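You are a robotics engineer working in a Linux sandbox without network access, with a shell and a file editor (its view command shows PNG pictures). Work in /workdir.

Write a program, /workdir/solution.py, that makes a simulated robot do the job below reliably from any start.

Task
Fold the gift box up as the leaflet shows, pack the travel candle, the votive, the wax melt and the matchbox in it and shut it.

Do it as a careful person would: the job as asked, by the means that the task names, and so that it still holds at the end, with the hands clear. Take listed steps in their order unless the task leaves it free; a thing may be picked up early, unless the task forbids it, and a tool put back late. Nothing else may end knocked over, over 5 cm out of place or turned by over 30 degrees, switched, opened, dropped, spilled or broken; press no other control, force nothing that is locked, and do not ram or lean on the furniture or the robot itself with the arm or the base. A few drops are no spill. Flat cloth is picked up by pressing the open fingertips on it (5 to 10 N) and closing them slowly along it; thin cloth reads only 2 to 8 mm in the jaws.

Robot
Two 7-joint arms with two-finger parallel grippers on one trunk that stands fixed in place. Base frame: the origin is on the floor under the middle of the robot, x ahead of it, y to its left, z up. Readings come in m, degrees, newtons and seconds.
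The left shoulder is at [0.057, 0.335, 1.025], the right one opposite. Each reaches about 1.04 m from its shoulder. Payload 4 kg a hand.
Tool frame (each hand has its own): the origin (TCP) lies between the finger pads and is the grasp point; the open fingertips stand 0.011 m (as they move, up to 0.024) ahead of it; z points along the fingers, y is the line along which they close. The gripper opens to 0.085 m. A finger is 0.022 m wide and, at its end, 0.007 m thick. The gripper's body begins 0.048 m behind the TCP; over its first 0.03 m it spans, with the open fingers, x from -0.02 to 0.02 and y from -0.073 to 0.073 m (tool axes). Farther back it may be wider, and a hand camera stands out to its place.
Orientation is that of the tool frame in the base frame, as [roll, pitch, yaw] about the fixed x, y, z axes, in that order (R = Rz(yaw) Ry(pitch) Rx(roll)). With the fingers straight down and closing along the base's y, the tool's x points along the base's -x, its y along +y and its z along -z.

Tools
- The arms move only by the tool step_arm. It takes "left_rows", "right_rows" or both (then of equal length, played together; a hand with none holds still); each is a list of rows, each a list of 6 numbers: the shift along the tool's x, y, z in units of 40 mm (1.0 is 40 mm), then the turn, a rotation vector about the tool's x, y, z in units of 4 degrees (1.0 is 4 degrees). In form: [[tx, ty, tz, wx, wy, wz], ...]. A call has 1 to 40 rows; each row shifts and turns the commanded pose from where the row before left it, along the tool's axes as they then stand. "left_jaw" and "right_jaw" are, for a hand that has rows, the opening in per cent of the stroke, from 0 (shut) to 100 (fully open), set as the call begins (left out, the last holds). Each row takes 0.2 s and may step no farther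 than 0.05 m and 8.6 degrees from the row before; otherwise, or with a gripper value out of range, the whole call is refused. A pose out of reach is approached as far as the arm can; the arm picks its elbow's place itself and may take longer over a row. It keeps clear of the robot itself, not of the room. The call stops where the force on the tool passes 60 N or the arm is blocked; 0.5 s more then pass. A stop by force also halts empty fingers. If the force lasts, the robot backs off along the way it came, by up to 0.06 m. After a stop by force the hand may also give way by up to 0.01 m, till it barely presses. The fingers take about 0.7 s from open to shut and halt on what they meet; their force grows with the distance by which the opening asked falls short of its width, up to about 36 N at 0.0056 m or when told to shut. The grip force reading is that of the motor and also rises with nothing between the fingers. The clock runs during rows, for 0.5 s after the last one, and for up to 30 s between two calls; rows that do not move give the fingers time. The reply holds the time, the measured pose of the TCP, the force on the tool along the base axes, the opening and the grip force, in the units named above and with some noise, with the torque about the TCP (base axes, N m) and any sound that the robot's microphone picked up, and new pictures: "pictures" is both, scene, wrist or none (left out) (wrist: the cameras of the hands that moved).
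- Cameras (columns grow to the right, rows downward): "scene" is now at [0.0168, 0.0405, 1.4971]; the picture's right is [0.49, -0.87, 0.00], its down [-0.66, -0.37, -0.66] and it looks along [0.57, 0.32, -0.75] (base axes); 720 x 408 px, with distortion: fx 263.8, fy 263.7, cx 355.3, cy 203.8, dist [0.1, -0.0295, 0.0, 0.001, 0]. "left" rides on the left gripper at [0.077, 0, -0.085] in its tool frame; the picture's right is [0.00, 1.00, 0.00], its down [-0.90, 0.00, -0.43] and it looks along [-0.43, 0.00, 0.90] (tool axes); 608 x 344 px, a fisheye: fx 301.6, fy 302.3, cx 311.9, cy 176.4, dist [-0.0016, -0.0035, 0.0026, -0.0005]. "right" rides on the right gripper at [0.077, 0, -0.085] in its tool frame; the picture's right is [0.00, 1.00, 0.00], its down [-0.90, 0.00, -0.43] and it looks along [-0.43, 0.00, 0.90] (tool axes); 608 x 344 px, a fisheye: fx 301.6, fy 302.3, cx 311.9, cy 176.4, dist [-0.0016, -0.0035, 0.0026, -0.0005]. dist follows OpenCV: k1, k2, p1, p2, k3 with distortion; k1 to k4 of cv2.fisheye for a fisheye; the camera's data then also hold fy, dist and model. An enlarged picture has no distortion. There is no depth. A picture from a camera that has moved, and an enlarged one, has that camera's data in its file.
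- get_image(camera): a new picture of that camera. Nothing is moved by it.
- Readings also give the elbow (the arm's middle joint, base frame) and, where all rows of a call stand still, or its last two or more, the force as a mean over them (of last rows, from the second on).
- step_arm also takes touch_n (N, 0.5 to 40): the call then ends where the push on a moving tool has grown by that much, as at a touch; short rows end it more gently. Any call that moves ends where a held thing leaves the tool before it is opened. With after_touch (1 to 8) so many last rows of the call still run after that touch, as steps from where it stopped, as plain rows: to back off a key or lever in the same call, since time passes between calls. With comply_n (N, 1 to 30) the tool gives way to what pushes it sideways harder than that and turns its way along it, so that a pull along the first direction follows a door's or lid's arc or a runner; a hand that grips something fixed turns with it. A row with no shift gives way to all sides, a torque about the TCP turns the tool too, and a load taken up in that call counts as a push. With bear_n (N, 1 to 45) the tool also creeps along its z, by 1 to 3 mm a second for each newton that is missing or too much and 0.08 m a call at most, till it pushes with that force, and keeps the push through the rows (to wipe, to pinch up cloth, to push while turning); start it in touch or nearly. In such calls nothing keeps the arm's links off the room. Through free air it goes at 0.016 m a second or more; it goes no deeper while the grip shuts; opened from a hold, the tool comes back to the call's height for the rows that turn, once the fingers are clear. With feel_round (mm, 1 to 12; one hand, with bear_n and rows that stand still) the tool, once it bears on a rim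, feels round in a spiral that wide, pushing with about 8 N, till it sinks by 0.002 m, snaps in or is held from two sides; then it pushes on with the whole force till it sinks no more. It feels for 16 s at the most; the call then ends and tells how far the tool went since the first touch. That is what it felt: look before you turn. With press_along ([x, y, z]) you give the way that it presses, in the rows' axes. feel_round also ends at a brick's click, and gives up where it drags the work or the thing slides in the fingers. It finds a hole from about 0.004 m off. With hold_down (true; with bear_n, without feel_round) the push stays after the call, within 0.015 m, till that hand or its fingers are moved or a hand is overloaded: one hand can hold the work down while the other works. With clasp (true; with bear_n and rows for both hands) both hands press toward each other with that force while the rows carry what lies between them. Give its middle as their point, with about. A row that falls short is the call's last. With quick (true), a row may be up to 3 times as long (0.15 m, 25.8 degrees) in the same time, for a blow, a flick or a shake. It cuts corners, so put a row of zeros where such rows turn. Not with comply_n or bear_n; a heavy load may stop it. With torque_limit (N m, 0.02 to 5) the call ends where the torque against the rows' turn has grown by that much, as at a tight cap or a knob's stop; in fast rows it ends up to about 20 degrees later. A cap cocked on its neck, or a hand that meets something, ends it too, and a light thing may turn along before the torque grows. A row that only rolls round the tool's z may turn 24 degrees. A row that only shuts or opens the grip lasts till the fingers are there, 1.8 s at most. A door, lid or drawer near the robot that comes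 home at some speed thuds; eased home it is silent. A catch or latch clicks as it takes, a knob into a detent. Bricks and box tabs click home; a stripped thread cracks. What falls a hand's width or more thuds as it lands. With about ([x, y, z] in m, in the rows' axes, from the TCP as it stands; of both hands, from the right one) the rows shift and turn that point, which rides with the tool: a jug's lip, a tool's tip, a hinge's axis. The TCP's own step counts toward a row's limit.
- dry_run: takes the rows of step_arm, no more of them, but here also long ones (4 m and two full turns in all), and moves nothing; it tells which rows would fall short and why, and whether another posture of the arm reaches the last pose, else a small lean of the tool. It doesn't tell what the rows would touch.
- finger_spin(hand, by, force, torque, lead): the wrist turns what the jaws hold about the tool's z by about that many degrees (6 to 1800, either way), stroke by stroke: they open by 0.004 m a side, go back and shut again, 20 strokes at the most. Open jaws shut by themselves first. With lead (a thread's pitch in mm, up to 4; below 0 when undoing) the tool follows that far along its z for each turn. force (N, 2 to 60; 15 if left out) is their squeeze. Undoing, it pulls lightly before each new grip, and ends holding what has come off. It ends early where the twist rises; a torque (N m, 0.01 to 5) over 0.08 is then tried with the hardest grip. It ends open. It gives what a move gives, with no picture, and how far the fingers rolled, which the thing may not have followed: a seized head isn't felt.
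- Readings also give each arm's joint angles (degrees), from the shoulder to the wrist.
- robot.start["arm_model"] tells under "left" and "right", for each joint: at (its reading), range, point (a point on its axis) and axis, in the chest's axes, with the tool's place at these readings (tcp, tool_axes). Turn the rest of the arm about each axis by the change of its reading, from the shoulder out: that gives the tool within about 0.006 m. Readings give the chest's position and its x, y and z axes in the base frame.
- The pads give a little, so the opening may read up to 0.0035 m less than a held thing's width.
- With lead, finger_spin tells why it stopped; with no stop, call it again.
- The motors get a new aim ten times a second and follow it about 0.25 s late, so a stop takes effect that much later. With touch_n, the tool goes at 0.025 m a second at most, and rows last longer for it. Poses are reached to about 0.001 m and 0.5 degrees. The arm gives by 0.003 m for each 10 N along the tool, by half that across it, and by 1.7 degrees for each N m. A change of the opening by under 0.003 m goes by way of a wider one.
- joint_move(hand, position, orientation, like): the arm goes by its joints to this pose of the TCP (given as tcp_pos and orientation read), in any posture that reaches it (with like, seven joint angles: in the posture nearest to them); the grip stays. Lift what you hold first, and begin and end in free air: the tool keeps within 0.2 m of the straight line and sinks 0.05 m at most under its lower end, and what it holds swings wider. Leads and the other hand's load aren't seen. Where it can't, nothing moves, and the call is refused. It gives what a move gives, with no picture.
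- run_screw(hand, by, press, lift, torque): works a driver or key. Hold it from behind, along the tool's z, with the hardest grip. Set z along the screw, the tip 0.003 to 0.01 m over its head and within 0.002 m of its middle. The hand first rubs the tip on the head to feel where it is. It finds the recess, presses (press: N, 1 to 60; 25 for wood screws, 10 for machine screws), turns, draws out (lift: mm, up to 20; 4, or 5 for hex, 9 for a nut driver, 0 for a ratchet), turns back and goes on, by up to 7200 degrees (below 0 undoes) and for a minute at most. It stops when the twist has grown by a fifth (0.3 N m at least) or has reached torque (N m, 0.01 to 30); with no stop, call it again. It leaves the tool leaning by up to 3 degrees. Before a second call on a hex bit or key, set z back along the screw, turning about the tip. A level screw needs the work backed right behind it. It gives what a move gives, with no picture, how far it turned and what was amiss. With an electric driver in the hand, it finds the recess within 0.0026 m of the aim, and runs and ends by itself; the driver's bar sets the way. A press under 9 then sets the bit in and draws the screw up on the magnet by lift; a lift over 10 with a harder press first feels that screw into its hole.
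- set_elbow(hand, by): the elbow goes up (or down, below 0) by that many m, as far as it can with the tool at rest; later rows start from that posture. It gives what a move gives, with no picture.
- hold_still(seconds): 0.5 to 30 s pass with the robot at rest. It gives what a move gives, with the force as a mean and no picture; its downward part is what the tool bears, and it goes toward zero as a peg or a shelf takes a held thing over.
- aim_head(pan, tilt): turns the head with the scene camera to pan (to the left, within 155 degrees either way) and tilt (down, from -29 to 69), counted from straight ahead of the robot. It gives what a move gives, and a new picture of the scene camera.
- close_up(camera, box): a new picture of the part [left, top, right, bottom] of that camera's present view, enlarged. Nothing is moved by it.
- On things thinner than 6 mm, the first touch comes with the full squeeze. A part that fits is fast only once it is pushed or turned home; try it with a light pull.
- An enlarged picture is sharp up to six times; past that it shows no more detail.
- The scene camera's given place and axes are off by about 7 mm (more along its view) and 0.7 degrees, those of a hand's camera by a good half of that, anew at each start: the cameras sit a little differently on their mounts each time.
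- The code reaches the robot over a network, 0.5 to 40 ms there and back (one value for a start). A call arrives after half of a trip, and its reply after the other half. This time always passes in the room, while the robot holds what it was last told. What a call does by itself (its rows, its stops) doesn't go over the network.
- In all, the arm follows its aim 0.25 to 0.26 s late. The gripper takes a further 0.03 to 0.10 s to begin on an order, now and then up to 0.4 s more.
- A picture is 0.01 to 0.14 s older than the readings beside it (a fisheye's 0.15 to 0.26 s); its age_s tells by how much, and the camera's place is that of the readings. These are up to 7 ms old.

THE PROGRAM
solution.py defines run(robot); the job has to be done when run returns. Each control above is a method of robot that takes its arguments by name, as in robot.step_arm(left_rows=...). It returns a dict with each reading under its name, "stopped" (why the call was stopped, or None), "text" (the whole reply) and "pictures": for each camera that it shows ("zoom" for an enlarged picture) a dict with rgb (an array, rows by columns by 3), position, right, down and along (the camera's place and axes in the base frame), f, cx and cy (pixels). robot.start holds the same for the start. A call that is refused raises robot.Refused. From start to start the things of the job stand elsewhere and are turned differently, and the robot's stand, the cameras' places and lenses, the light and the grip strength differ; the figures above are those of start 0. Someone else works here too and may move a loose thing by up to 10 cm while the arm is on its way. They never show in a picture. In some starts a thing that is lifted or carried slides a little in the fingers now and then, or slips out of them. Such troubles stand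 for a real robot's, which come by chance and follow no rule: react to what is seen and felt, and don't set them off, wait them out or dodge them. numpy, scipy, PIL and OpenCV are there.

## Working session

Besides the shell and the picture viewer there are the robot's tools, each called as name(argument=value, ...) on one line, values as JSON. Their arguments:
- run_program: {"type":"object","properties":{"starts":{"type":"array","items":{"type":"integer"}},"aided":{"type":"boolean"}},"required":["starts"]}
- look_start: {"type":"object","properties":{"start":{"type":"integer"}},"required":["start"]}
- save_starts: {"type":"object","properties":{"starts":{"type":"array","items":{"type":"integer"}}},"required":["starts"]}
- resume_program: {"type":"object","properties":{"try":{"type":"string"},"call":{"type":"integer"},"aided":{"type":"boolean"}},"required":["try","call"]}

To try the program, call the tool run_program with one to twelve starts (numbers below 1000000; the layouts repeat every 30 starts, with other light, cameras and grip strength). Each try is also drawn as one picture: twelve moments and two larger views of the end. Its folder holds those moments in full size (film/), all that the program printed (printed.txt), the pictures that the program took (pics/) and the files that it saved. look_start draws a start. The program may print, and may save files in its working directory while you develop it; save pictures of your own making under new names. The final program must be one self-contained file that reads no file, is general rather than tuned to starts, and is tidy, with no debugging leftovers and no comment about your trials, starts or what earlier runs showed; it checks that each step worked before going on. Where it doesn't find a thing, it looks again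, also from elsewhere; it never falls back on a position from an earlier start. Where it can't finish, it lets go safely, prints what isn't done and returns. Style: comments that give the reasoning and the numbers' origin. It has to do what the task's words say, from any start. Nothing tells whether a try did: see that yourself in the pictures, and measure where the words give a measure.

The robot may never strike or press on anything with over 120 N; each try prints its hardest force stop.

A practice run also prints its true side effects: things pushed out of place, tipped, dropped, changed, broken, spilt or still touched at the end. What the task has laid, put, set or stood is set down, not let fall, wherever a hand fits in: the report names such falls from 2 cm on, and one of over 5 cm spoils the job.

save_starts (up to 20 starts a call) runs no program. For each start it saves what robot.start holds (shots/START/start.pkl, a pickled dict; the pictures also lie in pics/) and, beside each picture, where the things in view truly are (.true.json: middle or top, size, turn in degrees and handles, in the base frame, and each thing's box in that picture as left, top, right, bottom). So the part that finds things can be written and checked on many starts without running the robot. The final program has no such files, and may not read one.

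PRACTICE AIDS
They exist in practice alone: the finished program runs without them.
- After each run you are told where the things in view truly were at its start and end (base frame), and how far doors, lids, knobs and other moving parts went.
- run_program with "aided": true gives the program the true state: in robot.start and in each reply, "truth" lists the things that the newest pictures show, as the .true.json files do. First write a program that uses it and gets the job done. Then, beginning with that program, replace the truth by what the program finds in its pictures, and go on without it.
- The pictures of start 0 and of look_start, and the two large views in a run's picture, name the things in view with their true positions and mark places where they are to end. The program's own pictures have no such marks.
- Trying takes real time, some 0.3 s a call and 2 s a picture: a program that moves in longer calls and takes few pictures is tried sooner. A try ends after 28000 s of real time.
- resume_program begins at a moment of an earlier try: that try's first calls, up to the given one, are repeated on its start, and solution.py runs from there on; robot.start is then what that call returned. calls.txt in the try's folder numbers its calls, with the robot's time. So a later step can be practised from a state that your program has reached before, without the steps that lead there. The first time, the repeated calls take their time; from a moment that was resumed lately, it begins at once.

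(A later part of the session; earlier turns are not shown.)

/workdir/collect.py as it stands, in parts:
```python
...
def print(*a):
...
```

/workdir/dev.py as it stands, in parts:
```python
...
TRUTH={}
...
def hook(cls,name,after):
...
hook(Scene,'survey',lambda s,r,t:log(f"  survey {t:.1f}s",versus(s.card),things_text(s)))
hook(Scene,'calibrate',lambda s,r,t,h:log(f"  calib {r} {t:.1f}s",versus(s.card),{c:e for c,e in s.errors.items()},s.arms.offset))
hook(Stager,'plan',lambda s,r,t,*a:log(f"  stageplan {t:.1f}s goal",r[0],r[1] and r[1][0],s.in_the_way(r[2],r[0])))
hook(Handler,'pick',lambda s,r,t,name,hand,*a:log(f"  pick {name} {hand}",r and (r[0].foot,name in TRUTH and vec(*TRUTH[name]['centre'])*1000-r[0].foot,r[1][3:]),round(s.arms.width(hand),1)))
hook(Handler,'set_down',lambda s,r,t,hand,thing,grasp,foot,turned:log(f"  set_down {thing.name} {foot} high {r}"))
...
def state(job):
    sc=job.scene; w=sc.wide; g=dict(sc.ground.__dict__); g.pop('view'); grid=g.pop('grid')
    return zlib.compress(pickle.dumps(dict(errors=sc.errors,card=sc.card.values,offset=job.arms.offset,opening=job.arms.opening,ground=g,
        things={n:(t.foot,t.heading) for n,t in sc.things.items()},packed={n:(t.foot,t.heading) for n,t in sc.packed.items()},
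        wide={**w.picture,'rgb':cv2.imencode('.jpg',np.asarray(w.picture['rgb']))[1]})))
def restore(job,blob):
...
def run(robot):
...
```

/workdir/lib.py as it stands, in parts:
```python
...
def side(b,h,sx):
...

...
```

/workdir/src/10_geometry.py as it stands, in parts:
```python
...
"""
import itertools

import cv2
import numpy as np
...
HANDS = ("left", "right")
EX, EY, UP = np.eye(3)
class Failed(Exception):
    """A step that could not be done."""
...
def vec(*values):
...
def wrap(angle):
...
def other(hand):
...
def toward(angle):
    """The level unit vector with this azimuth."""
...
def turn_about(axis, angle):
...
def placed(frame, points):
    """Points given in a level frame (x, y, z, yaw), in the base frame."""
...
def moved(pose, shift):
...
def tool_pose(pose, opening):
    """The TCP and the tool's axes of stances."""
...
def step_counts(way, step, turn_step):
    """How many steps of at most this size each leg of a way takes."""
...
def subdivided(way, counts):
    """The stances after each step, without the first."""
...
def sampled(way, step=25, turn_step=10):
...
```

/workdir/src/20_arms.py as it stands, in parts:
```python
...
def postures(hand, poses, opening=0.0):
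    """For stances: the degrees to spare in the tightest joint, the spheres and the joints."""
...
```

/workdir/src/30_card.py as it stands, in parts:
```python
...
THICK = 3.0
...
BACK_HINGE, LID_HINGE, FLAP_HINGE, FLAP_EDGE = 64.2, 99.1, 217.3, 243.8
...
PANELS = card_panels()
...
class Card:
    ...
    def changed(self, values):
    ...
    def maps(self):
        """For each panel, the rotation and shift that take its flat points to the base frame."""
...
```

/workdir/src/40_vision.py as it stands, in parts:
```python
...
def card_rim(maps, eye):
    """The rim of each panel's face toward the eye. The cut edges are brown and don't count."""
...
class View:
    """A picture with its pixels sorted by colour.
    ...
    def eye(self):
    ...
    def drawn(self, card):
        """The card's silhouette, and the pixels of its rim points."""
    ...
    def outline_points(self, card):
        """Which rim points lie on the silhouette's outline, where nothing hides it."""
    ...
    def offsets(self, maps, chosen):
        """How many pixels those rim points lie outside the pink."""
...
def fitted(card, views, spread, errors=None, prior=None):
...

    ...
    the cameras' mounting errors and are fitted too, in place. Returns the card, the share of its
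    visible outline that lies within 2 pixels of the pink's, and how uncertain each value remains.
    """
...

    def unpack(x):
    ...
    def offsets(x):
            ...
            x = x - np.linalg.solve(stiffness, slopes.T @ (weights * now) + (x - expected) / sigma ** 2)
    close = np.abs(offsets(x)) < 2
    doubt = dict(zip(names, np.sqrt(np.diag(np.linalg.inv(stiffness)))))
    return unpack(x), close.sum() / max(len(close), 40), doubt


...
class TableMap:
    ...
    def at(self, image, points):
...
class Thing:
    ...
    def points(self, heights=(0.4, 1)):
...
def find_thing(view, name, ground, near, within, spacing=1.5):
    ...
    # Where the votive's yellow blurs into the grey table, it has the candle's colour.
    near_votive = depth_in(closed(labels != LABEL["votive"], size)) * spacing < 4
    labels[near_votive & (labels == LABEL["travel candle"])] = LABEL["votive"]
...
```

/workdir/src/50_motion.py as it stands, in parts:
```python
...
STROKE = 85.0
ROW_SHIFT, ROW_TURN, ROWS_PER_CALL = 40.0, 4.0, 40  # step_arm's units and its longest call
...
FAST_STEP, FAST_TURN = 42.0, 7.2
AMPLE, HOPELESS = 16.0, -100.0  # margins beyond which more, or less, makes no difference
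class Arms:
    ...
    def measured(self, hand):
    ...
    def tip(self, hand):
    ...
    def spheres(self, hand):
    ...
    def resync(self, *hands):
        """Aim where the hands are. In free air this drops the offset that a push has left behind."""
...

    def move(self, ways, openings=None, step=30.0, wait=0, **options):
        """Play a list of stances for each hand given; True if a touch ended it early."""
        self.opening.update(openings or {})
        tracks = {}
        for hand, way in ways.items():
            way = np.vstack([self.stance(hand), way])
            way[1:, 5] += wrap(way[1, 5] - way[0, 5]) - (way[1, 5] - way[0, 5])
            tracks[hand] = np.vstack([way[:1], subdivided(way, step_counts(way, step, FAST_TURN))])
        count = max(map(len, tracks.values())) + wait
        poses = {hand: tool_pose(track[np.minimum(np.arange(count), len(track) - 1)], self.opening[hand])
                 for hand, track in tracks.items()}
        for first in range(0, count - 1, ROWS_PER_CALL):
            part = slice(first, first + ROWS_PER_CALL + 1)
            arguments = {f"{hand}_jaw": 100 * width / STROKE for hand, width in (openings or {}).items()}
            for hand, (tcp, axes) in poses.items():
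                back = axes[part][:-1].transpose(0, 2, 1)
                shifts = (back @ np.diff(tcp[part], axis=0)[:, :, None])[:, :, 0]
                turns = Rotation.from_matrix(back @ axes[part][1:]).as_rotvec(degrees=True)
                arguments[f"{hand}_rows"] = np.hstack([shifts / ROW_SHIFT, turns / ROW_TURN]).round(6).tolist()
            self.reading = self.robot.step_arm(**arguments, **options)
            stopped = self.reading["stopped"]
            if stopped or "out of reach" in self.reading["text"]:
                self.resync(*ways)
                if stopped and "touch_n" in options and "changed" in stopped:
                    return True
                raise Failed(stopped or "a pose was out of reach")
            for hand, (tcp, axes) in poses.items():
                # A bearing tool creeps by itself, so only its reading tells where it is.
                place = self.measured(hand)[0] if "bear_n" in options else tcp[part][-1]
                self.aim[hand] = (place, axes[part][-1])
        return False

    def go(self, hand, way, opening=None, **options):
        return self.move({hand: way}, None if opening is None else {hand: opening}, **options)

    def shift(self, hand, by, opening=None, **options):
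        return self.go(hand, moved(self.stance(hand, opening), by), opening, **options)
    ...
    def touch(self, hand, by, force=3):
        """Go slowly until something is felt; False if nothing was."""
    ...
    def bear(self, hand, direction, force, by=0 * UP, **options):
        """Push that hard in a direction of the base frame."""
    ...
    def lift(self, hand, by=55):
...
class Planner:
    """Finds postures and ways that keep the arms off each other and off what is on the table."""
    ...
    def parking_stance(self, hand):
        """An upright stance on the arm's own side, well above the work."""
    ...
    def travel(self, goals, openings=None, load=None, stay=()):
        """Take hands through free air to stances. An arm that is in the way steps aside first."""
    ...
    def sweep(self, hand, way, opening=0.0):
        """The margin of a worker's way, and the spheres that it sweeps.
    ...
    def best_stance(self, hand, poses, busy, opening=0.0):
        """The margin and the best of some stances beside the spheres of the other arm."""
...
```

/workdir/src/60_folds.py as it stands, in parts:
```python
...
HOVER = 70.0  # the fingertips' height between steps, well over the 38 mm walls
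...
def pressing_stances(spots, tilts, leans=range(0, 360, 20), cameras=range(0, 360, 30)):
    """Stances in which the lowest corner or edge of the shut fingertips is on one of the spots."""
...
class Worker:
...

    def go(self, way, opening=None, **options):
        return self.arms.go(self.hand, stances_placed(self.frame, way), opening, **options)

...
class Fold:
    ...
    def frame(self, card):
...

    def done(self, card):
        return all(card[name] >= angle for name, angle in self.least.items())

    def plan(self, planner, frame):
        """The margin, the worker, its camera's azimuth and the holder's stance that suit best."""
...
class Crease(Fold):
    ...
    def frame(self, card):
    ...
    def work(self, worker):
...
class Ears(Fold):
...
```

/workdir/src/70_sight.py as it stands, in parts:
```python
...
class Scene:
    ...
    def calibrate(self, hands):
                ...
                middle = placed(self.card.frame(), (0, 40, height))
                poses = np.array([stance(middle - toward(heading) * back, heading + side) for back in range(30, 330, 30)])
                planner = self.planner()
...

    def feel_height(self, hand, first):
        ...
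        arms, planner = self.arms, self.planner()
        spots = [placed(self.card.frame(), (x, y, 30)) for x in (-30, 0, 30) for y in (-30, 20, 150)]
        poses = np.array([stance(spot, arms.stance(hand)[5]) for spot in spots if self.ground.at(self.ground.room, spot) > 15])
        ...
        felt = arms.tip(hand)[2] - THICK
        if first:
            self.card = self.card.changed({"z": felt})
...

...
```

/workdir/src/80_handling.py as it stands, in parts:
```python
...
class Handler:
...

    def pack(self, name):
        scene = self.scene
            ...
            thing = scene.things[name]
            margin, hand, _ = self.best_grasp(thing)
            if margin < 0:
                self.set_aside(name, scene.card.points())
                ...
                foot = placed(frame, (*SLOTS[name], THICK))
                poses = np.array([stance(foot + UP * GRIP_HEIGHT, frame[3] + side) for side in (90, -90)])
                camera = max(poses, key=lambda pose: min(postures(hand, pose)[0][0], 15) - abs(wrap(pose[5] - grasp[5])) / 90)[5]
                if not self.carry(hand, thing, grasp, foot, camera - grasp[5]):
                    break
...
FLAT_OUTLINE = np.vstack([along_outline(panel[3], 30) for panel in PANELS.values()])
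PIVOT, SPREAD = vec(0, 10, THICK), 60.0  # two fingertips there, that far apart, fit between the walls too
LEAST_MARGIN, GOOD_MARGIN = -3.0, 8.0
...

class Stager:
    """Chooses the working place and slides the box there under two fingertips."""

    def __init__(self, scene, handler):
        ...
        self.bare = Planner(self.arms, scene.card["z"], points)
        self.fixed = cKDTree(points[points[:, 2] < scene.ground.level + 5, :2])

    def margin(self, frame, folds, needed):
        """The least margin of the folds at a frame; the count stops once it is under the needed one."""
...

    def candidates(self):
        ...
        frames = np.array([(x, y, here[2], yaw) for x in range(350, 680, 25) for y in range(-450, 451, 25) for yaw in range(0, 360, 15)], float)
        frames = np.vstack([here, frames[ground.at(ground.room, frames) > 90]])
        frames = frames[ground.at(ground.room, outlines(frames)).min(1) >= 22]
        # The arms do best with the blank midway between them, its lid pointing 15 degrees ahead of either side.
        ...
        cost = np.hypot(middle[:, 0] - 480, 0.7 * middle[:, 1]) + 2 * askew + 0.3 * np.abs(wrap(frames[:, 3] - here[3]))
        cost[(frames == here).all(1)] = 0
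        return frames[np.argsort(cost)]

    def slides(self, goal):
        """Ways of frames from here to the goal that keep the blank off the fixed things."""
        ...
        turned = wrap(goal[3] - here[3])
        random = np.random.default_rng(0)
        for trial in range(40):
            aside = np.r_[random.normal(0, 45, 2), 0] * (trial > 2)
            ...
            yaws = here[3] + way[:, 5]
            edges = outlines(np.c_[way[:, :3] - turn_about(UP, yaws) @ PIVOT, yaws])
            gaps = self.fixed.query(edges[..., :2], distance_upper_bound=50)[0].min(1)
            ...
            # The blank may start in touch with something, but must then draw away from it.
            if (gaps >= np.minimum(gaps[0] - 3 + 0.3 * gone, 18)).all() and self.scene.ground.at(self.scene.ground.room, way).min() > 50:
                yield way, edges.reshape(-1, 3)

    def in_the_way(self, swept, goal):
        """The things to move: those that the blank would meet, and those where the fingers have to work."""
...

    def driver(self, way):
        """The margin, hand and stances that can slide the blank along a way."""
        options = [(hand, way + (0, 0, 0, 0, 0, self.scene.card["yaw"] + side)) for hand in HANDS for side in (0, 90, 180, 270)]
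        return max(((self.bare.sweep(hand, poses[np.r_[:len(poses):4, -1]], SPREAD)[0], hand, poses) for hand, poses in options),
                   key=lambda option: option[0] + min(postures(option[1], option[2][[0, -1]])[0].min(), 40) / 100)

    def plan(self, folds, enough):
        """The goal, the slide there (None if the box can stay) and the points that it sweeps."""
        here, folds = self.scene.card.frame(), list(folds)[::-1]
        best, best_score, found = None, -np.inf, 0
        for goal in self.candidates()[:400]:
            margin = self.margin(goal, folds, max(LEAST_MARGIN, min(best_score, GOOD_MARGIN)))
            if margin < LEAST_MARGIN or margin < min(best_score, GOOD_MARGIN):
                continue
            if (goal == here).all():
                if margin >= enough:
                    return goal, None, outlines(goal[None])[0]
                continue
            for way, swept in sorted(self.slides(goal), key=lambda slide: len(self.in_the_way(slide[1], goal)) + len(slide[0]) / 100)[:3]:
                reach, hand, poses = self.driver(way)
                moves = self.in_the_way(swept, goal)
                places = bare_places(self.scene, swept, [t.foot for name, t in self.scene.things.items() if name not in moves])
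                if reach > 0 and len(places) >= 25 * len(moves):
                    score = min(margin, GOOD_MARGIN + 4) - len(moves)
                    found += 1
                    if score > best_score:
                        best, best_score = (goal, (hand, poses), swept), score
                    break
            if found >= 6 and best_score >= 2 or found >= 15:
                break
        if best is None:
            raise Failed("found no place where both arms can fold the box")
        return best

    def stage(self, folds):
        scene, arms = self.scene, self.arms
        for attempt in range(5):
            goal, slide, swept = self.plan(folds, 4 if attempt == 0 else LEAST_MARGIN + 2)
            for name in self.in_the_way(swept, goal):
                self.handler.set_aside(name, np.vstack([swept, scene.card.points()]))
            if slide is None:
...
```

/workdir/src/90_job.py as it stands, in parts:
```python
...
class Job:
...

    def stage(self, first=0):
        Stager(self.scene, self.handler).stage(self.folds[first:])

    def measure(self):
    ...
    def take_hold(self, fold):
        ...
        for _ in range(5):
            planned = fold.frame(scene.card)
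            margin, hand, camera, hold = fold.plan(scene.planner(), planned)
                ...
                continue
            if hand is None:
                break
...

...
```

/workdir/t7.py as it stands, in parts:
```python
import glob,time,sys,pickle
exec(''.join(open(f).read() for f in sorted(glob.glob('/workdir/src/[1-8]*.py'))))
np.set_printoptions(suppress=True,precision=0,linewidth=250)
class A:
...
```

```bash
cd /workdir; cat > ed.py <<'E'
def sub(f,a,b):
    import glob
    f=glob.glob(f'/workdir/src/{f}*.py')[0] if f.isdigit() else '/workdir/'+f
    s=open(f).read(); assert s.count(a)==1,(f,s.count(a),a); open(f,'w').write(s.replace(a,b,1))
def cut(f,a,b,new):
    """replace from the start of a up to (not including) b"""
    import glob
    f=glob.glob(f'/workdir/src/{f}*.py')[0] if f.isdigit() else '/workdir/'+f
    s=open(f).read(); assert s.count(a)==1,(f,s.count(a),a); i=s.index(a); j=s.index(b,i) if b else len(s); open(f,'w').write(s[:i]+new+s[j:])
E
python3 - <<'E'
from ed import *
sub('40','size)) * spacing < 4','size)) < 4 / spacing')
sub('40','''    close = np.abs(offsets(x)) < 2
''','''    sizes = np.concatenate([np.linalg.norm(card_rim(unpack(x).maps(), view.eye())[part] - view.eye(), axis=1) / view.picture["f"]
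                            for view, part in zip(views, chosen)])
    close = np.abs(offsets(x)) < np.maximum(2, 2.5 / sizes)
''')
sub('40','within 2 pixels of','within 2 pixels or 2.5 mm of')
cut('50','    def move(self, ways','    def go(self','''    def move(self, ways, openings=None, step=30.0, wait=0, **options):
        """Play a list of stances for each hand given; True if a touch ended it early."""
        self.opening.update(openings or {})
        tracks = {}
        for hand, way in ways.items():
            way = np.vstack([self.stance(hand), way])
            way[1:, 5] += wrap(way[1, 5] - way[0, 5]) - (way[1, 5] - way[0, 5])
            tracks[hand] = subdivided(way, step_counts(way, step, FAST_TURN))
        count = max(map(len, tracks.values())) + wait
        tracks = {hand: track[np.minimum(np.arange(count), len(track) - 1)] for hand, track in tracks.items()}
        arguments = {f"{hand}_jaw": 100 * width / STROKE for hand, width in (openings or {}).items()}
        for first in range(0, count, ROWS_PER_CALL):
            for hand, track in tracks.items():
                tcp, axes = tool_pose(track[first:first + ROWS_PER_CALL], self.opening[hand])
                back = np.concatenate([self.aim[hand][1][None], axes[:-1]]).transpose(0, 2, 1)
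                shifts = (back @ np.diff(np.vstack([self.aim[hand][0], tcp]), axis=0)[:, :, None])[:, :, 0]
                turns = Rotation.from_matrix(back @ axes).as_rotvec(degrees=True)
                arguments[f"{hand}_rows"] = np.hstack([shifts / ROW_SHIFT, turns / ROW_TURN]).round(6).tolist()
                self.aim[hand] = (tcp[-1], axes[-1])
            self.reading = self.robot.step_arm(**arguments, **options)
            stopped = self.reading["stopped"] or ""
            if stopped or "out of reach" in self.reading["text"]:
                self.resync(*ways)
                if "touch_n" in options and "changed" in stopped:
                    return True
                if "held thing left" not in stopped:
                    raise Failed(stopped or "a pose was out of reach")
                # Card that was only pressed counts as held too. The way is clear either way, and
                # whoever carries a thing checks the grip at its end.
                row = min(first + int(re.search(r"row (\\d+)", stopped).group(1)), count - 1)
                return self.move({hand: track[row:] for hand, track in tracks.items()}, step=step + 3, **options)
            if "bear_n" in options:  # a bearing tool creeps by itself, so only its reading tells where it is
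                self.aim.update({hand: (self.measured(hand)[0], self.aim[hand][1]) for hand in ways})
        return False

''')
sub('10','import itertools\n','import itertools\nimport re\n')
sub('80','''PIVOT, SPREAD = vec(0, 10, THICK), 60.0  # two fingertips there, that far apart, fit between the walls too''',
'''# The open fingertips press on the back wall. On a wider panel, the table's friction has more
# leverage than theirs, and they can't turn it.
PIVOT = vec(0, (BACK_HINGE + LID_HINGE) / 2, THICK)''')
cut('80','    def driver(self, way):',None,'''    def driver(self, way):
        """The margin, hand and stances that can slide the blank along a way."""
        options = [(hand, way + (0, 0, 0, 0, 0, self.scene.card["yaw"] + side)) for hand in HANDS for side in (90, -90)]
        return max(((self.bare.sweep(hand, poses[np.r_[:len(poses):4, -1]], STROKE)[0], hand, poses) for hand, poses in options),
                   key=lambda option: option[0] + min(postures(option[1], option[2][[0, -1]])[0].min(), 40) / 100)

    def slide_to(self, goal):
        """The hand and stances of a slide that few things are in the way of, and the points swept; None if there is none."""
        for way, swept in sorted(self.slides(goal), key=lambda slide: len(self.in_the_way(slide[1], goal)) + len(slide[0]) / 100)[:3]:
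            reach, hand, poses = self.driver(way)
            moves = self.in_the_way(swept, goal)
            places = bare_places(self.scene, swept, [t.foot for name, t in self.scene.things.items() if name not in moves])
            if reach > LEAST_MARGIN and len(places) >= 25 * len(moves):
                return hand, poses, swept
        return None

    def working_place(self, folds):
        """Of the first frames that will do, the one with the best margin and the fewest things to move."""
        best, best_score, found = None, -np.inf, 0
        for goal in self.candidates()[:400]:
            needed = np.clip(best_score, LEAST_MARGIN, GOOD_MARGIN)
            margin = self.margin(goal, folds, needed)
            slide = self.slide_to(goal) if margin >= needed else None
            if slide:
                found += 1
                score = min(margin, GOOD_MARGIN + 4) - len(self.in_the_way(slide[2], goal))
                if score > best_score:
                    best, best_score = goal, score
                if found >= 5 and best_score >= 2 or found >= 15:
                    break
        if best is None:
            raise Failed("found no place where both arms can fold the box")
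        return best

    def stage(self, folds):
        scene, arms = self.scene, self.arms
        folds, goal = list(folds)[::-1], None
        for needed in (4, 4, 2, 0, LEAST_MARGIN, LEAST_MARGIN, LEAST_MARGIN):
            here = scene.card.frame()
            outline = outlines(here[None])[0]
            arrived = goal is not None and np.linalg.norm(outline - outlines(goal[None])[0], axis=1).max() < 15
            if arrived or scene.ground.at(scene.ground.room, outline).min() >= 18 and self.margin(here, folds, needed) >= needed:
                for name in self.in_the_way(outline, here):
                    self.handler.set_aside(name, scene.card.points())
                return
            if goal is None or self.slide_to(goal) is None:
                goal = self.working_place(folds)
            hand, poses, swept = self.slide_to(goal)
            for name in self.in_the_way(swept, goal):
                self.handler.set_aside(name, np.vstack([swept, scene.card.points()]))
            scene.planner(scene.card).travel({hand: moved(poses[0], UP * HOVER), other(hand): self.bare.parking_stance(other(hand))}, {hand: STROKE})
            scene.look([hand, "scene"])
            shift = placed(scene.card.frame(), PIVOT) - placed(here, PIVOT)
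            if np.linalg.norm(shift) > 15 or self.in_the_way(swept, goal):
                continue
            arms.go(hand, moved(poses[0], shift + UP * 12))
            arms.touch(hand, -UP * 20)
            arms.bear(hand, -UP, 18, wait=4)  # enough to level the hand onto both fingertips
            shift[2] = arms.stance(hand)[2] - poses[0, 2]
            arms.go(hand, moved(poses, shift), step=16, bear_n=18)
            arms.lift(hand, HOVER + 60)
            scene.card = scene.card.changed({"x": goal[0], "y": goal[1], "yaw": goal[3]})
            scene.look([hand, "scene"])
        raise Failed("could not slide the box to a working place")
''')
sub('80','''        frames = np.vstack([here, frames[ground.at(ground.room, frames) > 90]])
''','''        frames = frames[ground.at(ground.room, frames) > 90]
''')
sub('80','''        cost[(frames == here).all(1)] = 0
''','')
sub('dev.py','''hook(Stager,'plan',lambda s,r,t,*a:log(f"  stageplan {t:.1f}s goal",r[0],r[1] and r[1][0],s.in_the_way(r[2],r[0])))''','''hook(Stager,'working_place',lambda s,r,t,f:log(f"  stageplan {t:.1f}s goal",r,round(s.margin(r,f,-99))))''')
sub('dev.py','''(vec(*TRUTH[name]['centre'])*1000-r[0].foot,r[1][3:])''' if 0 else '''vec(*TRUTH[name]['centre'])*1000-r[0].foot,''','''(vec(*TRUTH[name]['centre'])*1000-r[0].foot)[:2],''')
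sub('dev.py','ground=g,\n','ground=g,reading={k:v for k,v in job.arms.reading.items() if k not in ("pictures","truth")},\n')
sub('dev.py',''',{c:e for c,e in s.errors.items()},s.arms.offset))''',''',*s.arms.offset.values()))''')
E
./B until=16
cat > off.py <<'E'
import sys,glob,pickle,zlib,time,os
os.chdir('/tmp')
exec(''.join(open(f).read()+'\n' for f in sorted(glob.glob('/workdir/src/*.py')))+open('/workdir/dev.py').read())
log=print
def load(r,k):
    f=glob.glob(f'/workdir/runs/{r}*/ck_{k:02d}_*.bin')[0]; blob=open(f,'rb').read()
    class R: pass
    rb=R(); rb.start=pickle.loads(zlib.decompress(blob)).get('reading') or pickle.load(open('/workdir/shots/12/start.pkl','rb'))
    job=Job(rb); restore(job,blob); return job
def topmap(job,frames=(),extra=None):
    sc=job.scene; g=sc.ground; im=np.zeros(g.room.shape+(3,),'uint8'); im[g.room>0]=90; im[g.room>22]=130
    k=3; im=cv2.resize(im,None,fx=k,fy=k,interpolation=cv2.INTER_NEAREST)
    def dots(p,c):
        for q in ((p[:,:2]-g.grid[0,0,:2])/5*k).astype(int): cv2.circle(im,(int(q[1]),int(q[0])),1,c,-1)
    dots(g.points,(200,0,0)); dots(sc.card.points(),(255,150,150))
    for t in sc.things.values(): dots(t.points(),(255,255,0))
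    for f in frames: dots(outlines(f[None])[0],(0,255,0))
    if extra is not None: dots(extra,(0,200,255))
    return im[::-1,::-1][100:900]
def loadviews(r):
    V=pickle.load(open(glob.glob(f'/workdir/runs/{r}*/views.pkl')[0],'rb'))
    return V
def mk(d): return View({**d['pic'],'rgb':cv2.imdecode(d['pic']['rgb'],1)},d['cam'],d['mount'],d['error'].copy(),d['bulk'])
def overlay(v,card):
    im=np.array(v.picture['rgb']).copy(); im[v.hidden]=im[v.hidden]//2+np.array([0,0,80],'uint8')
    e=v.pink^ndimage.binary_erosion(v.pink); im[e]=(0,255,0)
    m,px=v.drawn(card); ch=v.outline_points(card)
    for p,c in zip(px,ch): cv2.circle(im,(int(round(p[0])),int(round(p[1]))),1 if c else 0,(255,255,0) if c else (0,0,255),-1)
    return im
def sheet(ims,cols,w=600):
    ims=[cv2.resize(i,(w,int(w*.567)),interpolation=cv2.INTER_AREA) for i in ims]
    while len(ims)%cols: ims.append(ims[0]*0)
    cv2.imwrite('/workdir/pics/m.png',np.vstack([np.hstack(ims[i:i+cols]) for i in range(0,len(ims),cols)])[...,::-1])
E
cat > t9.py <<'E'
exec(open('/workdir/off.py').read())
job=load('044_start72',1); st=Stager(job.scene,job.handler); C=st.candidates(); print(len(C),C[:3]); folds=job.folds[::-1]
good=[]
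for g in C[:60]:
    m=st.margin(g,folds,-3)
    if m>-3:
        S=list(st.slides(g)); print(g,round(m),len(S),[round(st.driver(w)[0]) for w,_ in S[:3]],[len(bare_places(job.scene,sw,[])) for _,sw in S[:3]]); good.append(g)
        if len(good)>4: break
cv2.imwrite('/workdir/pics/m.png',topmap(job,good[:1] or C[:1])[...,::-1])
E
python3 t9.py
```

```text
227 [[ 500.  -425.   739.6  345. ]
 [ 500.  -325.   739.6  195. ]
 [ 525.  -425.   739.6  345. ]]
```

View /workdir/pics/m.png

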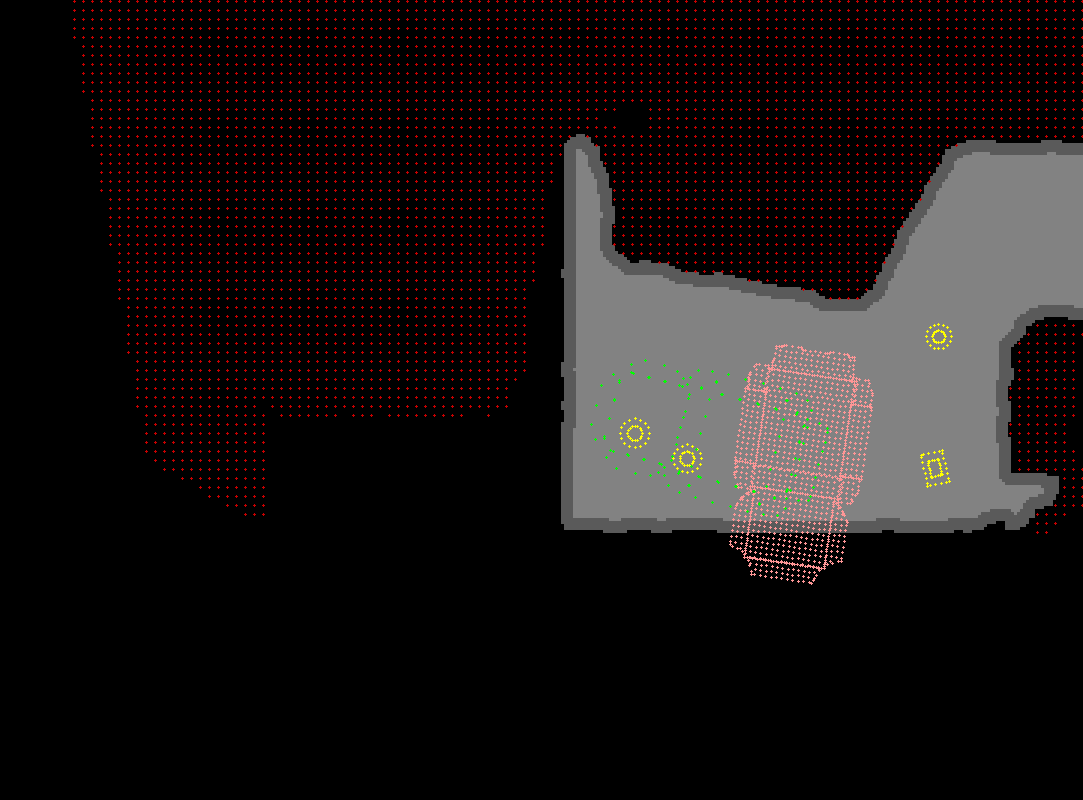

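```bash
cd /workdir; cat > t9.py <<'E'
exec(open('/workdir/off.py').read())
job=load('044_start72',1); st=Stager(job.scene,job.handler); C=st.candidates()
none=Planner(job.arms,740,np.zeros((1,3)))
for g in C[[0,1,3,5,8,12]]:
    print(g,[round(f.plan(st.bare,g)[0]) for f in job.folds],[round(f.plan(none,g)[0]) for f in job.folds])
print([ (g[0],g[1],g[3]) for g in C[:200].astype(int).tolist() if g[1]>-330])
E
python3 t9.py; cat t7.py | head -30; ls runs/044_start72/pics | head -30
```

```text
[ 500.  -425.   739.6  345. ] [16, -11, 12, -40, 12, -40, 6, 16, 5, -55] [16, -11, 12, -40, 12, -40, 16, 16, 8, -27]
[ 500.  -325.   739.6  195. ] [-3, 16, -13, 10, -7, 16, -17, -40, -17, 9] [-3, 16, -13, 10, -7, 16, -17, -40, -17, 9]
[ 525.  -325.   739.6  195. ] [4, 16, -13, 12, -18, 16, -40, -40, -40, -8] [4, 16, -13, 12, -18, 16, -40, -40, -40, -8]
[ 550.  -425.   739.6  345. ] [-11, -25, 12, -40, 10, -40, 5, -1, -5, -53] [16, -25, 12, -40, 10, -40, 16, 16, 8, -40]
[ 500.  -450.   739.6  345. ] [16, -11, 10, -40, 10, -40, 16, 16, 5, -53] [16, -11, 10, -40, 10, -40, 16, 16, 8, -40]
[ 525.  -450.   739.6  345. ] [11, -28, -2, -40, 10, -40, 14, 1, -5, -52] [16, -28, -2, -40, 10, -40, 14, 16, 7, -40]
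[(500, -325, 195), (525, -325, 195), (500, -300, 180), (550, -325, 195), (525, -300, 180), (550, -300, 180), (575, -325, 195), (575, -300, 180), (500, -325, 180), (525, -325, 180), (600, -325, 195), (550, -325, 180), (600, -300, 180), (525, -325, 210), (575, -325, 180), (550, -325, 210), (625, -300, 180), (600, -325, 180), (525, -325, 165), (525, -300, 225), (550, -325, 165), (575, -325, 165), (625, -325, 180), (600, -325, 165), (525, -325, 225), (550, -325, 150), (575, -325, 150), (625, -325, 165), (575, -300, 135), (525, -300, 240), (600, -325, 150), (600, -300, 135), (525, -300, 285), (650, -325, 165), (525, -275, 255), (625, -325, 150), (625, -300, 135), (575, -325, 135), (600, -325, 135), (525, -325, 285), (625, -300, 75), (625, -300, 120), (625, -325, 135), (525, -275, 270)]
import glob,time,sys,pickle
exec(''.join(open(f).read() for f in sorted(glob.glob('/workdir/src/[1-8]*.py'))))
np.set_printoptions(suppress=True,precision=0,linewidth=250)
class A:
    def stance(s,h): return np.zeros(6)
folds=[side_crease(1),side_crease(-1),Ears(1),Ears(-1),Front(),Back(),flap_crease(),wing_crease(1),wing_crease(-1),Shut()]
def top(sc,goal,swept,moves):
    g=sc.ground; im=g.view.sample(np.array(g.view.picture['rgb']),g.grid).copy()
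    im[g.room>0]=im[g.room>0]*np.array([.7,1,.7]); H=np.zeros(im.shape[:2])
    def C(p): return np.round((p[...,:2]-g.grid[0,0,:2])/5).astype(int)
    c=C(g.points); np.maximum.at(H,(c[:,0],c[:,1]),g.points[:,2]-730)
    H=cv2.dilate(H,np.ones((2,2))); im[H>0]=np.c_[H[H>0]*0+255,(280-H[H>0]).clip(0,255),H[H>0]*0]
    if goal is not None:
        c=C(swept); im[c[:,0],c[:,1]]=(200,200,255)
        c=C(Card(dict(zip(('x','y','z','yaw'),goal))).points()); im[c[:,0],c[:,1]]=(0,0,255)
    for n,t in sc.things.items(): c=C(t.foot); cv2.circle(im,(int(c[1]),int(c[0])),6,(255,0,0) if n in moves else (0,0,0),1)
    return cv2.resize(im[110:290,30:320][::-1,::-1],None,fx=1.8,fy=1.8)
def one(wide,zooms):
    sc=Scene(None,A()); sc.wide=wide; sc.card=find_blank(wide,740); sc.ground=TableMap(wide,sc.card); mid=sc.card.points().mean(0); mid[2]=sc.card['z']
    for z in zooms:
        for n in THINGS:
            t=n not in sc.things and find_thing(z,n,sc.ground,mid,550,2.)
            if t: sc.things[n]=t
    sc.ground.complete(sc.things.values()); st=Stager(sc,None); st.enough=4; t=time.time(); goal=swept=None; moves=[]
    try:
        goal,slide,swept=st.plan(folds); moves=st.in_the_way(swept,goal)
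        print(sc.card.frame(),'->',goal,slide and slide[0],len(moves),'of',len(sc.things),vec(*[f.plan(st.bare,goal)[0] for f in folds]),round(time.time()-t,1))
    except Failed as e: print(sc.card.frame(),e,len(st.candidates()),round(time.time()-t,1))
    return top(sc,goal,swept,moves)
def out(ims,cols=3):
000_left.json
000_left.png
000_right.json
000_right.png
000_scene.json
000_scene.png
005_scene.json
005_scene.png
006_zoom.json
006_zoom.png
010_right.json
010_right.png
014_right.json
014_right.png
018_right.json
018_right.png
024_zoom.json
024_zoom.png
027_scene.json
027_scene.png
028_zoom.json
028_zoom.png
```

View /workdir/runs/044_start72/pics/004_scene.png

```text
The path /workdir/runs/044_start72/pics/004_scene.png does not exist. Please provide a valid path.
```

```bash
cd /workdir; python3 - <<'E'
from PIL import Image
W=Image.new('RGB',(1440,816))
for i,f in enumerate(['runs/044_start72/pics/027_scene.png','runs/044_start60/pics/'+sorted(x for x in __import__('os').listdir('runs/044_start60/pics') if x.endswith('scene.png'))[-1]]+[__import__('glob').glob(f'shots/{s}/pics/*scene.png')[0] for s in (12,7)]): W.paste(Image.open(f),(720*(i%2),408*(i//2)))
W.save('pics/m.png')
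E
tail -n 12 t7.py; python3 t7.py 2>&1 | tail -3; ls shots | wc -l
```

```text
    except Failed as e: print(sc.card.frame(),e,len(st.candidates()),round(time.time()-t,1))
    return top(sc,goal,swept,moves)
def out(ims,cols=3):
    while len(ims)%cols: ims.append(ims[0]*0)
    cv2.imwrite('/workdir/pics/m.png',np.vstack([np.hstack(ims[i:i+cols]) for i in range(0,len(ims),cols)])[...,::-1])
if __name__=='__main__':
  ims=[]
  for s in (0,9,20,34):
    D=pickle.load(open(f'runs/039_start{s}/data.pkl','rb'))
    V=[View(d['pic'],'scene',np.eye(3),np.zeros(8),np.vstack(list(d['bulk'].values()))) for d in D[3:5]]
    ims.append(one(V[0],V[1:]))
  out(ims,2)
    sc=Scene(None,A()); sc.wide=wide; sc.card=find_blank(wide,740); sc.ground=TableMap(wide,sc.card); mid=sc.card.points().mean(0); mid[2]=sc.card['z']
                                              ~~~~~~~~~~^^^^^^^^^^
TypeError: find_blank() missing 1 required positional argument: 'doubt'
30
```

View /workdir/pics/m.png

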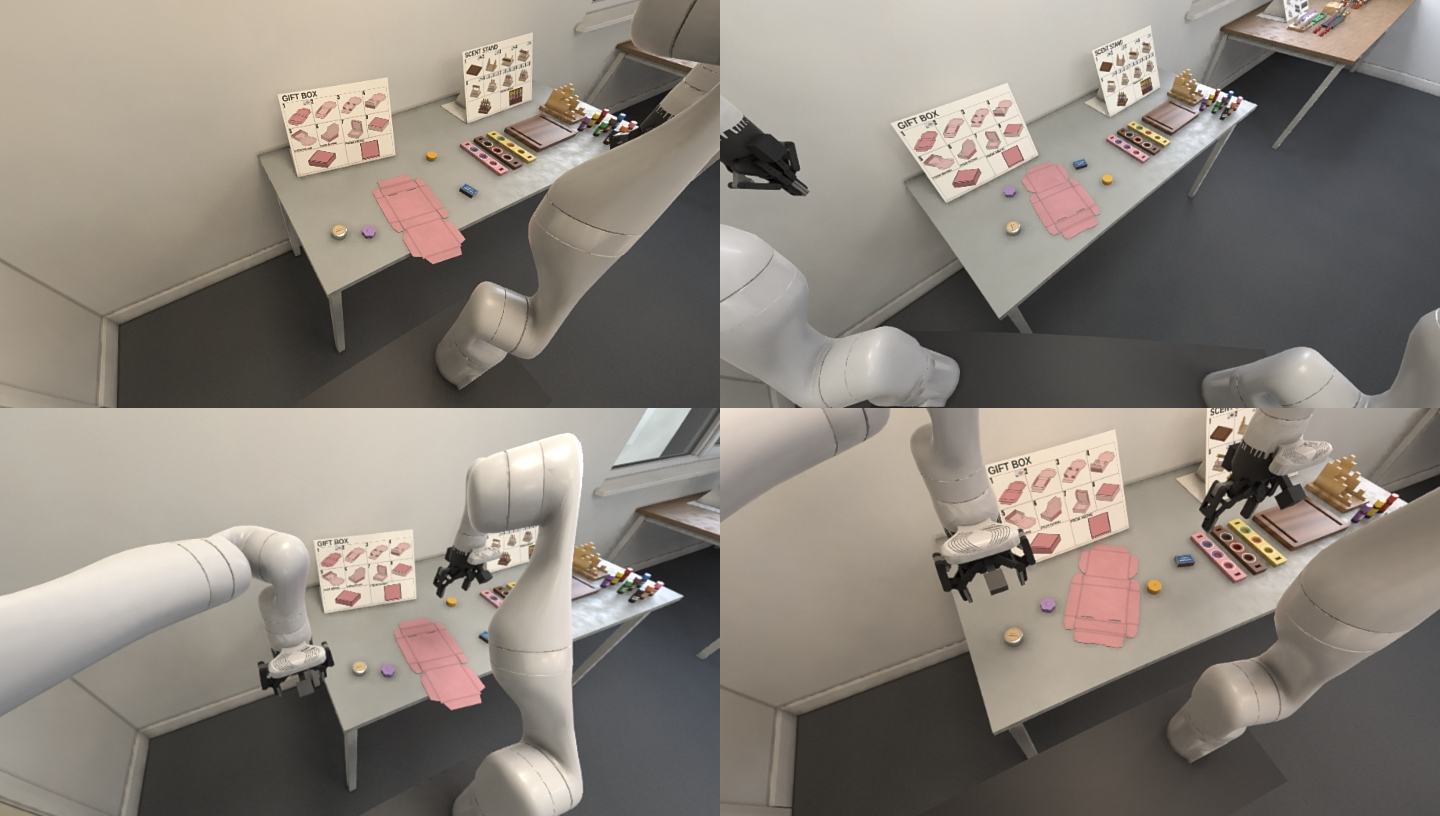

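```bash
cd /workdir; python3 - <<'E'
from ed import *
cut('80','    def margin(self, frame, folds, needed):','    def slides(self, goal):','''    def supported(self, frames):
        """Whether the base and the lid's middle lie on the table, and the blank is 22 mm from the fixed things."""
        ground = self.scene.ground
        gaps = self.fixed.query(placed_all(frames, FLAT_OUTLINE)[..., :2], distance_upper_bound=50)[0].min(1)
        return (ground.at(ground.room, placed_all(frames, FOOTING)).min(1) >= 15) & (gaps >= 22)

    def margin(self, frame, fold):
        ground = self.scene.ground
        if ground.at(ground.room, placed(frame, fold.low_points())).min(initial=99) < 15:
            return HOPELESS
        return fold.plan(self.bare, frame)[0]

    def serves(self, frame, folds, needed):
        """Whether all the folds have that margin at a frame. One that hasn't is tried first next time."""
        for fold in sorted(folds, key=lambda fold: -self.refusals.get(fold, 0)):
            if self.margin(frame, fold) < needed:
                self.refusals[fold] = max(self.refusals.values(), default=0) + 1
                return False
        return True

    def candidates(self):
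        """Frames for the blank, the likeliest first."""
        ground, here = self.scene.ground, self.scene.card.frame()
        frames = np.array([(x, y, here[2], yaw) for x in range(350, 680, 25) for y in range(-450, 451, 25) for yaw in range(0, 360, 15)], float)
        frames = frames[ground.at(ground.room, frames) > 70]
        frames = frames[self.supported(frames)]
        # The arms do best with the blank midway between them, its lid pointing 15 degrees ahead of either side.
        middle = frames[:, :3] + toward(frames[:, 3] + 90) * 50
        askew = np.abs(np.abs(wrap(frames[:, 3] + 90)) - 75)
        cost = np.hypot(middle[:, 0] - 480, 0.7 * middle[:, 1]) + np.minimum(2 * askew, 60) + 0.3 * np.abs(wrap(frames[:, 3] - here[3]))
        return frames[np.argsort(cost)]

''')
sub('80','''        self.fixed = cKDTree(points[points[:, 2] < scene.ground.level + 5, :2])
''','''        self.fixed = cKDTree(points[points[:, 2] < scene.ground.level + 5, :2])
        self.refusals = {}
''')
cut('80','LEAST_MARGIN, GOOD_MARGIN','class Stager:','''FOOTING = np.vstack([PANELS["base"][3], (0, 150, 0)])
LEAST_MARGIN, GOOD_MARGIN = -4.0, 6.0


def placed_all(frames, points):
    return points @ turn_about(UP, frames[:, 3]).transpose(0, 2, 1) + frames[:, None, :3]


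''')
sub('80','edges = outlines(np.c_[way[:, :3] - turn_about(UP, yaws) @ PIVOT, yaws])','edges = placed_all(np.c_[way[:, :3] - turn_about(UP, yaws) @ PIVOT, yaws], FLAT_OUTLINE)')
sub('80','.room, way).min() > 50:','.room, way).min() > min(60, first_room - 5):')
sub('80','''        random = np.random.default_rng(0)
        for trial in range(40):''','''        first_room = self.scene.ground.at(self.scene.ground.room, start)
        random = np.random.default_rng(0)
        for trial in range(40):''')
cut('80','    def in_the_way(self','    def driver(','''    def in_the_way(self, swept, working):
        """The things to move: those that the card would meet, and those where the fingers have to work."""
        return [name for name, thing in self.scene.things.items()
                if np.linalg.norm((swept - thing.foot)[:, :2], axis=1).min() < thing.radius + 12
                or np.linalg.norm((working - thing.foot)[:, :2], axis=1).min() < thing.radius + 28]

''')
cut('80','    def slide_to(self, goal):',None,'''    def slide_to(self, goal):
        """The hand and stances of a slide, the points swept and the few things in its way; None if there is none."""
        slides = [(way, swept, self.in_the_way(swept, placed(goal, FLAT_OUTLINE))) for way, swept in self.slides(goal)]
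        for way, swept, moves in sorted(slides, key=lambda slide: len(slide[2]) + len(slide[0]) / 100)[:3]:
            reach, hand, poses = self.driver(way)
            places = bare_places(self.scene, swept, [t.foot for name, t in self.scene.things.items() if name not in moves])
            if reach > LEAST_MARGIN and len(places) >= 25 * len(moves):
                return hand, poses, swept, moves
        return None

    def working_place(self, folds):
        """The frame that serves the longest run of folds from the first on, and that run."""
        here = self.scene.card.frame()
        frames = self.candidates()[:500]
        for needed in (GOOD_MARGIN, 0, LEAST_MARGIN):
            best, count = None, 0
            for frame in [here] * bool(self.supported(here[None])[0]) + list(frames):
                if self.serves(frame, folds[:count + 1], needed) and (frame is here or self.slide_to(frame)):
                    best, count = frame, count + 1
                    while count < len(folds) and self.serves(frame, [folds[count]], needed):
                        count += 1
                    if count == len(folds):
                        break
            if count:
                return best, folds[:count]
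        raise Failed("found no place where both arms can work on the box")

    def slide(self, goal):
        scene, arms = self.scene, self.arms
        hand, poses, swept, moves = self.slide_to(goal)
        before = placed(scene.card.frame(), PIVOT)
        for name in moves:
            self.handler.set_aside(name, np.vstack([swept, scene.card.points()]))
        scene.planner(scene.card).travel({hand: moved(poses[0], UP * HOVER), other(hand): self.bare.parking_stance(other(hand))}, {hand: STROKE})
        scene.look([hand, "scene"])
        shift = placed(scene.card.frame(), PIVOT) - before
        if np.linalg.norm(shift) > 15 or self.in_the_way(swept, swept[:1]):
            return
        arms.go(hand, moved(poses[0], shift + UP * 14), step=20)
        arms.touch(hand, -UP * 22)
        arms.bear(hand, -UP, 18, wait=4)  # enough to level the hand onto both fingertips
        shift[2] = arms.stance(hand)[2] - poses[0, 2]
        arms.go(hand, moved(poses, shift), step=16, bear_n=18)
        arms.lift(hand, HOVER + 60)
        scene.card = scene.card.changed({"x": goal[0], "y": goal[1], "yaw": goal[3]})
        scene.look([hand, "scene"])

    def stage(self, folds, fussy=False):
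        """See to it that the first of these folds can be done; if fussy, as many of them as possible."""
        scene, goal = self.scene, None
        for _ in range(7):
            here = scene.card.frame()
            if goal is None:
                ready = not fussy and self.serves(here, folds[:1], LEAST_MARGIN)
            else:
                off = np.linalg.norm(placed(here, FLAT_OUTLINE) - placed(goal, FLAT_OUTLINE), axis=1).max()
                ready = off < 12 or off < 60 and self.serves(here, served, 2)
            if ready:
                for name in self.in_the_way(scene.card.points(), placed(here, folds[0].low_points(45))):
                    self.handler.set_aside(name, np.vstack([scene.card.points(), placed(here, FLAT_OUTLINE)]))
                return
            if goal is None or self.slide_to(goal) is None:
                goal, served = self.working_place(folds)
            if (goal != here).any():
                self.slide(goal)
        raise Failed("could not slide the box to a working place")
''')
sub('60','''    def done(self, card):''','''    def low_points(self, height=10):
        """Where the worker's fingertips come down below that height."""
        way = sampled(next(iter(self.ways.values())))
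        return way[way[:, 2] < height, :3]

    def done(self, card):''')
sub('70','''                poses = np.array([stance(middle - toward(heading) * back, heading + side) for back in range(30, 330, 30)])''',
'''                poses = np.array([stance(middle - toward(heading) * back, heading + side, tilt, heading + 180)
                                  for back in range(30, 330, 30) for tilt in (0, 25)])''')
cut('70','        spots = [placed(self.card.frame(), (x, y, 30))','        if first:','''        spots = [spot for spot in placed(self.card.frame(), [(x, y, 30) for x in (-30, 30) for y in (-30, 20, 150)])
                 if self.ground.at(self.ground.room, spot) > 15]
        poses = pressing_stances(spots, (0, 20, 36), range(0, 360, 45), range(0, 360, 45))
        pose = planner.best_stance(hand, poses, arms.spheres(other(hand)))[1]
        planner.travel({hand: pose})
        if not arms.touch(hand, -UP * 55):
            raise Failed("felt no table under the blank")
        felt = arms.tip(hand)[2] - (pose[2] - spots[0][2]) - THICK
''')
sub('90','''    def stage(self, first=0):
        Stager(self.scene, self.handler).stage(self.folds[first:])
''','''    def stage(self, first=0, fussy=True):
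        Stager(self.scene, self.handler).stage(self.folds[first:], fussy)
''')
cut('90','            planned = fold.frame(scene.card)','            if hand is None:','''            self.stage(self.folds.index(fold), fussy=False)
            planned = fold.frame(scene.card)
            _, hand, camera, hold = fold.plan(scene.planner(), planned)
''')
sub('80','''            margin, hand, _ = self.best_grasp(thing)
            if margin < 0:''','''            hands = [hand for hand in HANDS if self.packing_stance(name, hand, 0)[0] > -4]
            if not hands:
                raise Failed("no arm reaches into the box")
            margin, hand, _ = self.best_grasp(thing, hands)
            if margin < 0:''')
cut('80','                poses = np.array([stance(foot + UP * GRIP_HEIGHT, frame[3] + side)','                if not self.carry(hand, thing, grasp, foot, camera','''                camera = self.packing_stance(name, hand, grasp[5])[1][5]
''')
sub('80','''    def pack(self, name):''','''    def packing_stance(self, name, hand, camera):
        """The degrees to spare and the stance at a thing's slot, with the camera near that azimuth if it is all one."""
        frame = self.scene.card.frame()
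        poses = np.array([stance(placed(frame, (*SLOTS[name], THICK + GRIP_HEIGHT)), frame[3] + side) for side in (90, -90)])
        return max(zip(postures(hand, poses)[0], poses), key=lambda pair: min(pair[0], 15) - abs(wrap(pair[1][5] - camera)) / 90)

    def pack(self, name):''')
sub('dev.py','''goal",r,round(s.margin(r,f,-99))))''','''goal",r[0],[round(s.margin(r[0],x)) for x in r[1]],'of',len(f)))''')
E
cat > t9.py <<'E'
exec(open('/workdir/off.py').read())
for r in sys.argv[1:]:
    job=load(r,1); folds=job.folds; goals=[]
    while folds:
        st=Stager(job.scene,job.handler); g,served=st.working_place(folds); S=st.slide_to(g); print(S and (S[0],S[3])); folds=folds[len(served):]; goals.append(g)
        job.scene.card=job.scene.card.changed(dict(x=g[0],y=g[1],yaw=g[3]))
E
python3 t9.py 044_start72 & python3 t9.py 044_start60 044_start62 > /tmp/o2; wait; cat /tmp/o2
```

```text
Traceback (most recent call last):
  File "<stdin>", line 39, in <module>
  File "/workdir/ed.py", line 9, in cut
    s=open(f).read(); assert s.count(a)==1,(f,s.count(a),a); i=s.index(a); j=s.index(b,i) if b else len(s); open(f,'w').write(s[:i]+new+s[j:])
                             ^^^^^^^^^^^^^
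AssertionError: ('/workdir/src/80_handling.py', 2, 'LEAST_MARGIN, GOOD_MARGIN')
Traceback (most recent call last):
  File "/workdir/t9.py", line 5, in <module>
    st=Stager(job.scene,job.handler); g,served=st.working_place(folds); S=st.slide_to(g); print(S and (S[0],S[3])); folds=folds[len(served):]; goals.append(g)
                                               ~~~~~~~~~~~~~~~~^^^^^^^
  File "<string>", line 1877, in g
  File "<string>", line 1679, in working_place
  File "<string>", line 1627, in candidates
  File "<string>", line 1605, in supported
NameError: name 'placed_all' is not defined
Traceback (most recent call last):
  File "/workdir/t9.py", line 5, in <module>
    st=Stager(job.scene,job.handler); g,served=st.working_place(folds); S=st.slide_to(g); print(S and (S[0],S[3])); folds=folds[len(served):]; goals.append(g)
                                               ~~~~~~~~~~~~~~~~^^^^^^^
  File "<string>", line 1877, in g
  File "<string>", line 1679, in working_place
  File "<string>", line 1627, in candidates
  File "<string>", line 1605, in supported
NameError: name 'placed_all' is not defined
```

```bash
cd /workdir; ls -t /tmp/bash_jobs.*/ | head -3; d=$(ls -dt /tmp/bash_jobs.*/* | sed -n 2p); ls $d; cat > ed.py <<'E'
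import glob
def _f(f): return glob.glob(f'/workdir/src/{f}*.py')[0] if f.isdigit() else '/workdir/'+f
def sub(f,a,b):
    f=_f(f); s=open(f).read()
    if s.count(a)!=1: return print('!! SKIPPED',f,s.count(a),a[:70])
    open(f,'w').write(s.replace(a,b,1))
def cut(f,a,b,new):
    """replace from the start of a up to (not including) b"""
    f=_f(f); s=open(f).read()
    if s.count(a)!=1 or b and b not in s[s.index(a):]: return print('!! SKIPPED',f,s.count(a),a[:70])
    i=s.index(a); j=s.index(b,i) if b else len(s); open(f,'w').write(s[:i]+new+s[j:])
E
```

```text
e6b711f5f68f
B
L
M
collect.py
colours.py
dev.py
e1.py
e2.py
e3.py
e4.py
ed.py
full.py
kin.py
lib.py
mont.py
off.py
pics
runs
shots
solution.py
src
start0
t1.py
t2.py
t3.py
t4.py
t5.py
t6.py
t7.py
t8.py
t9.py
top.py
vis.py
```

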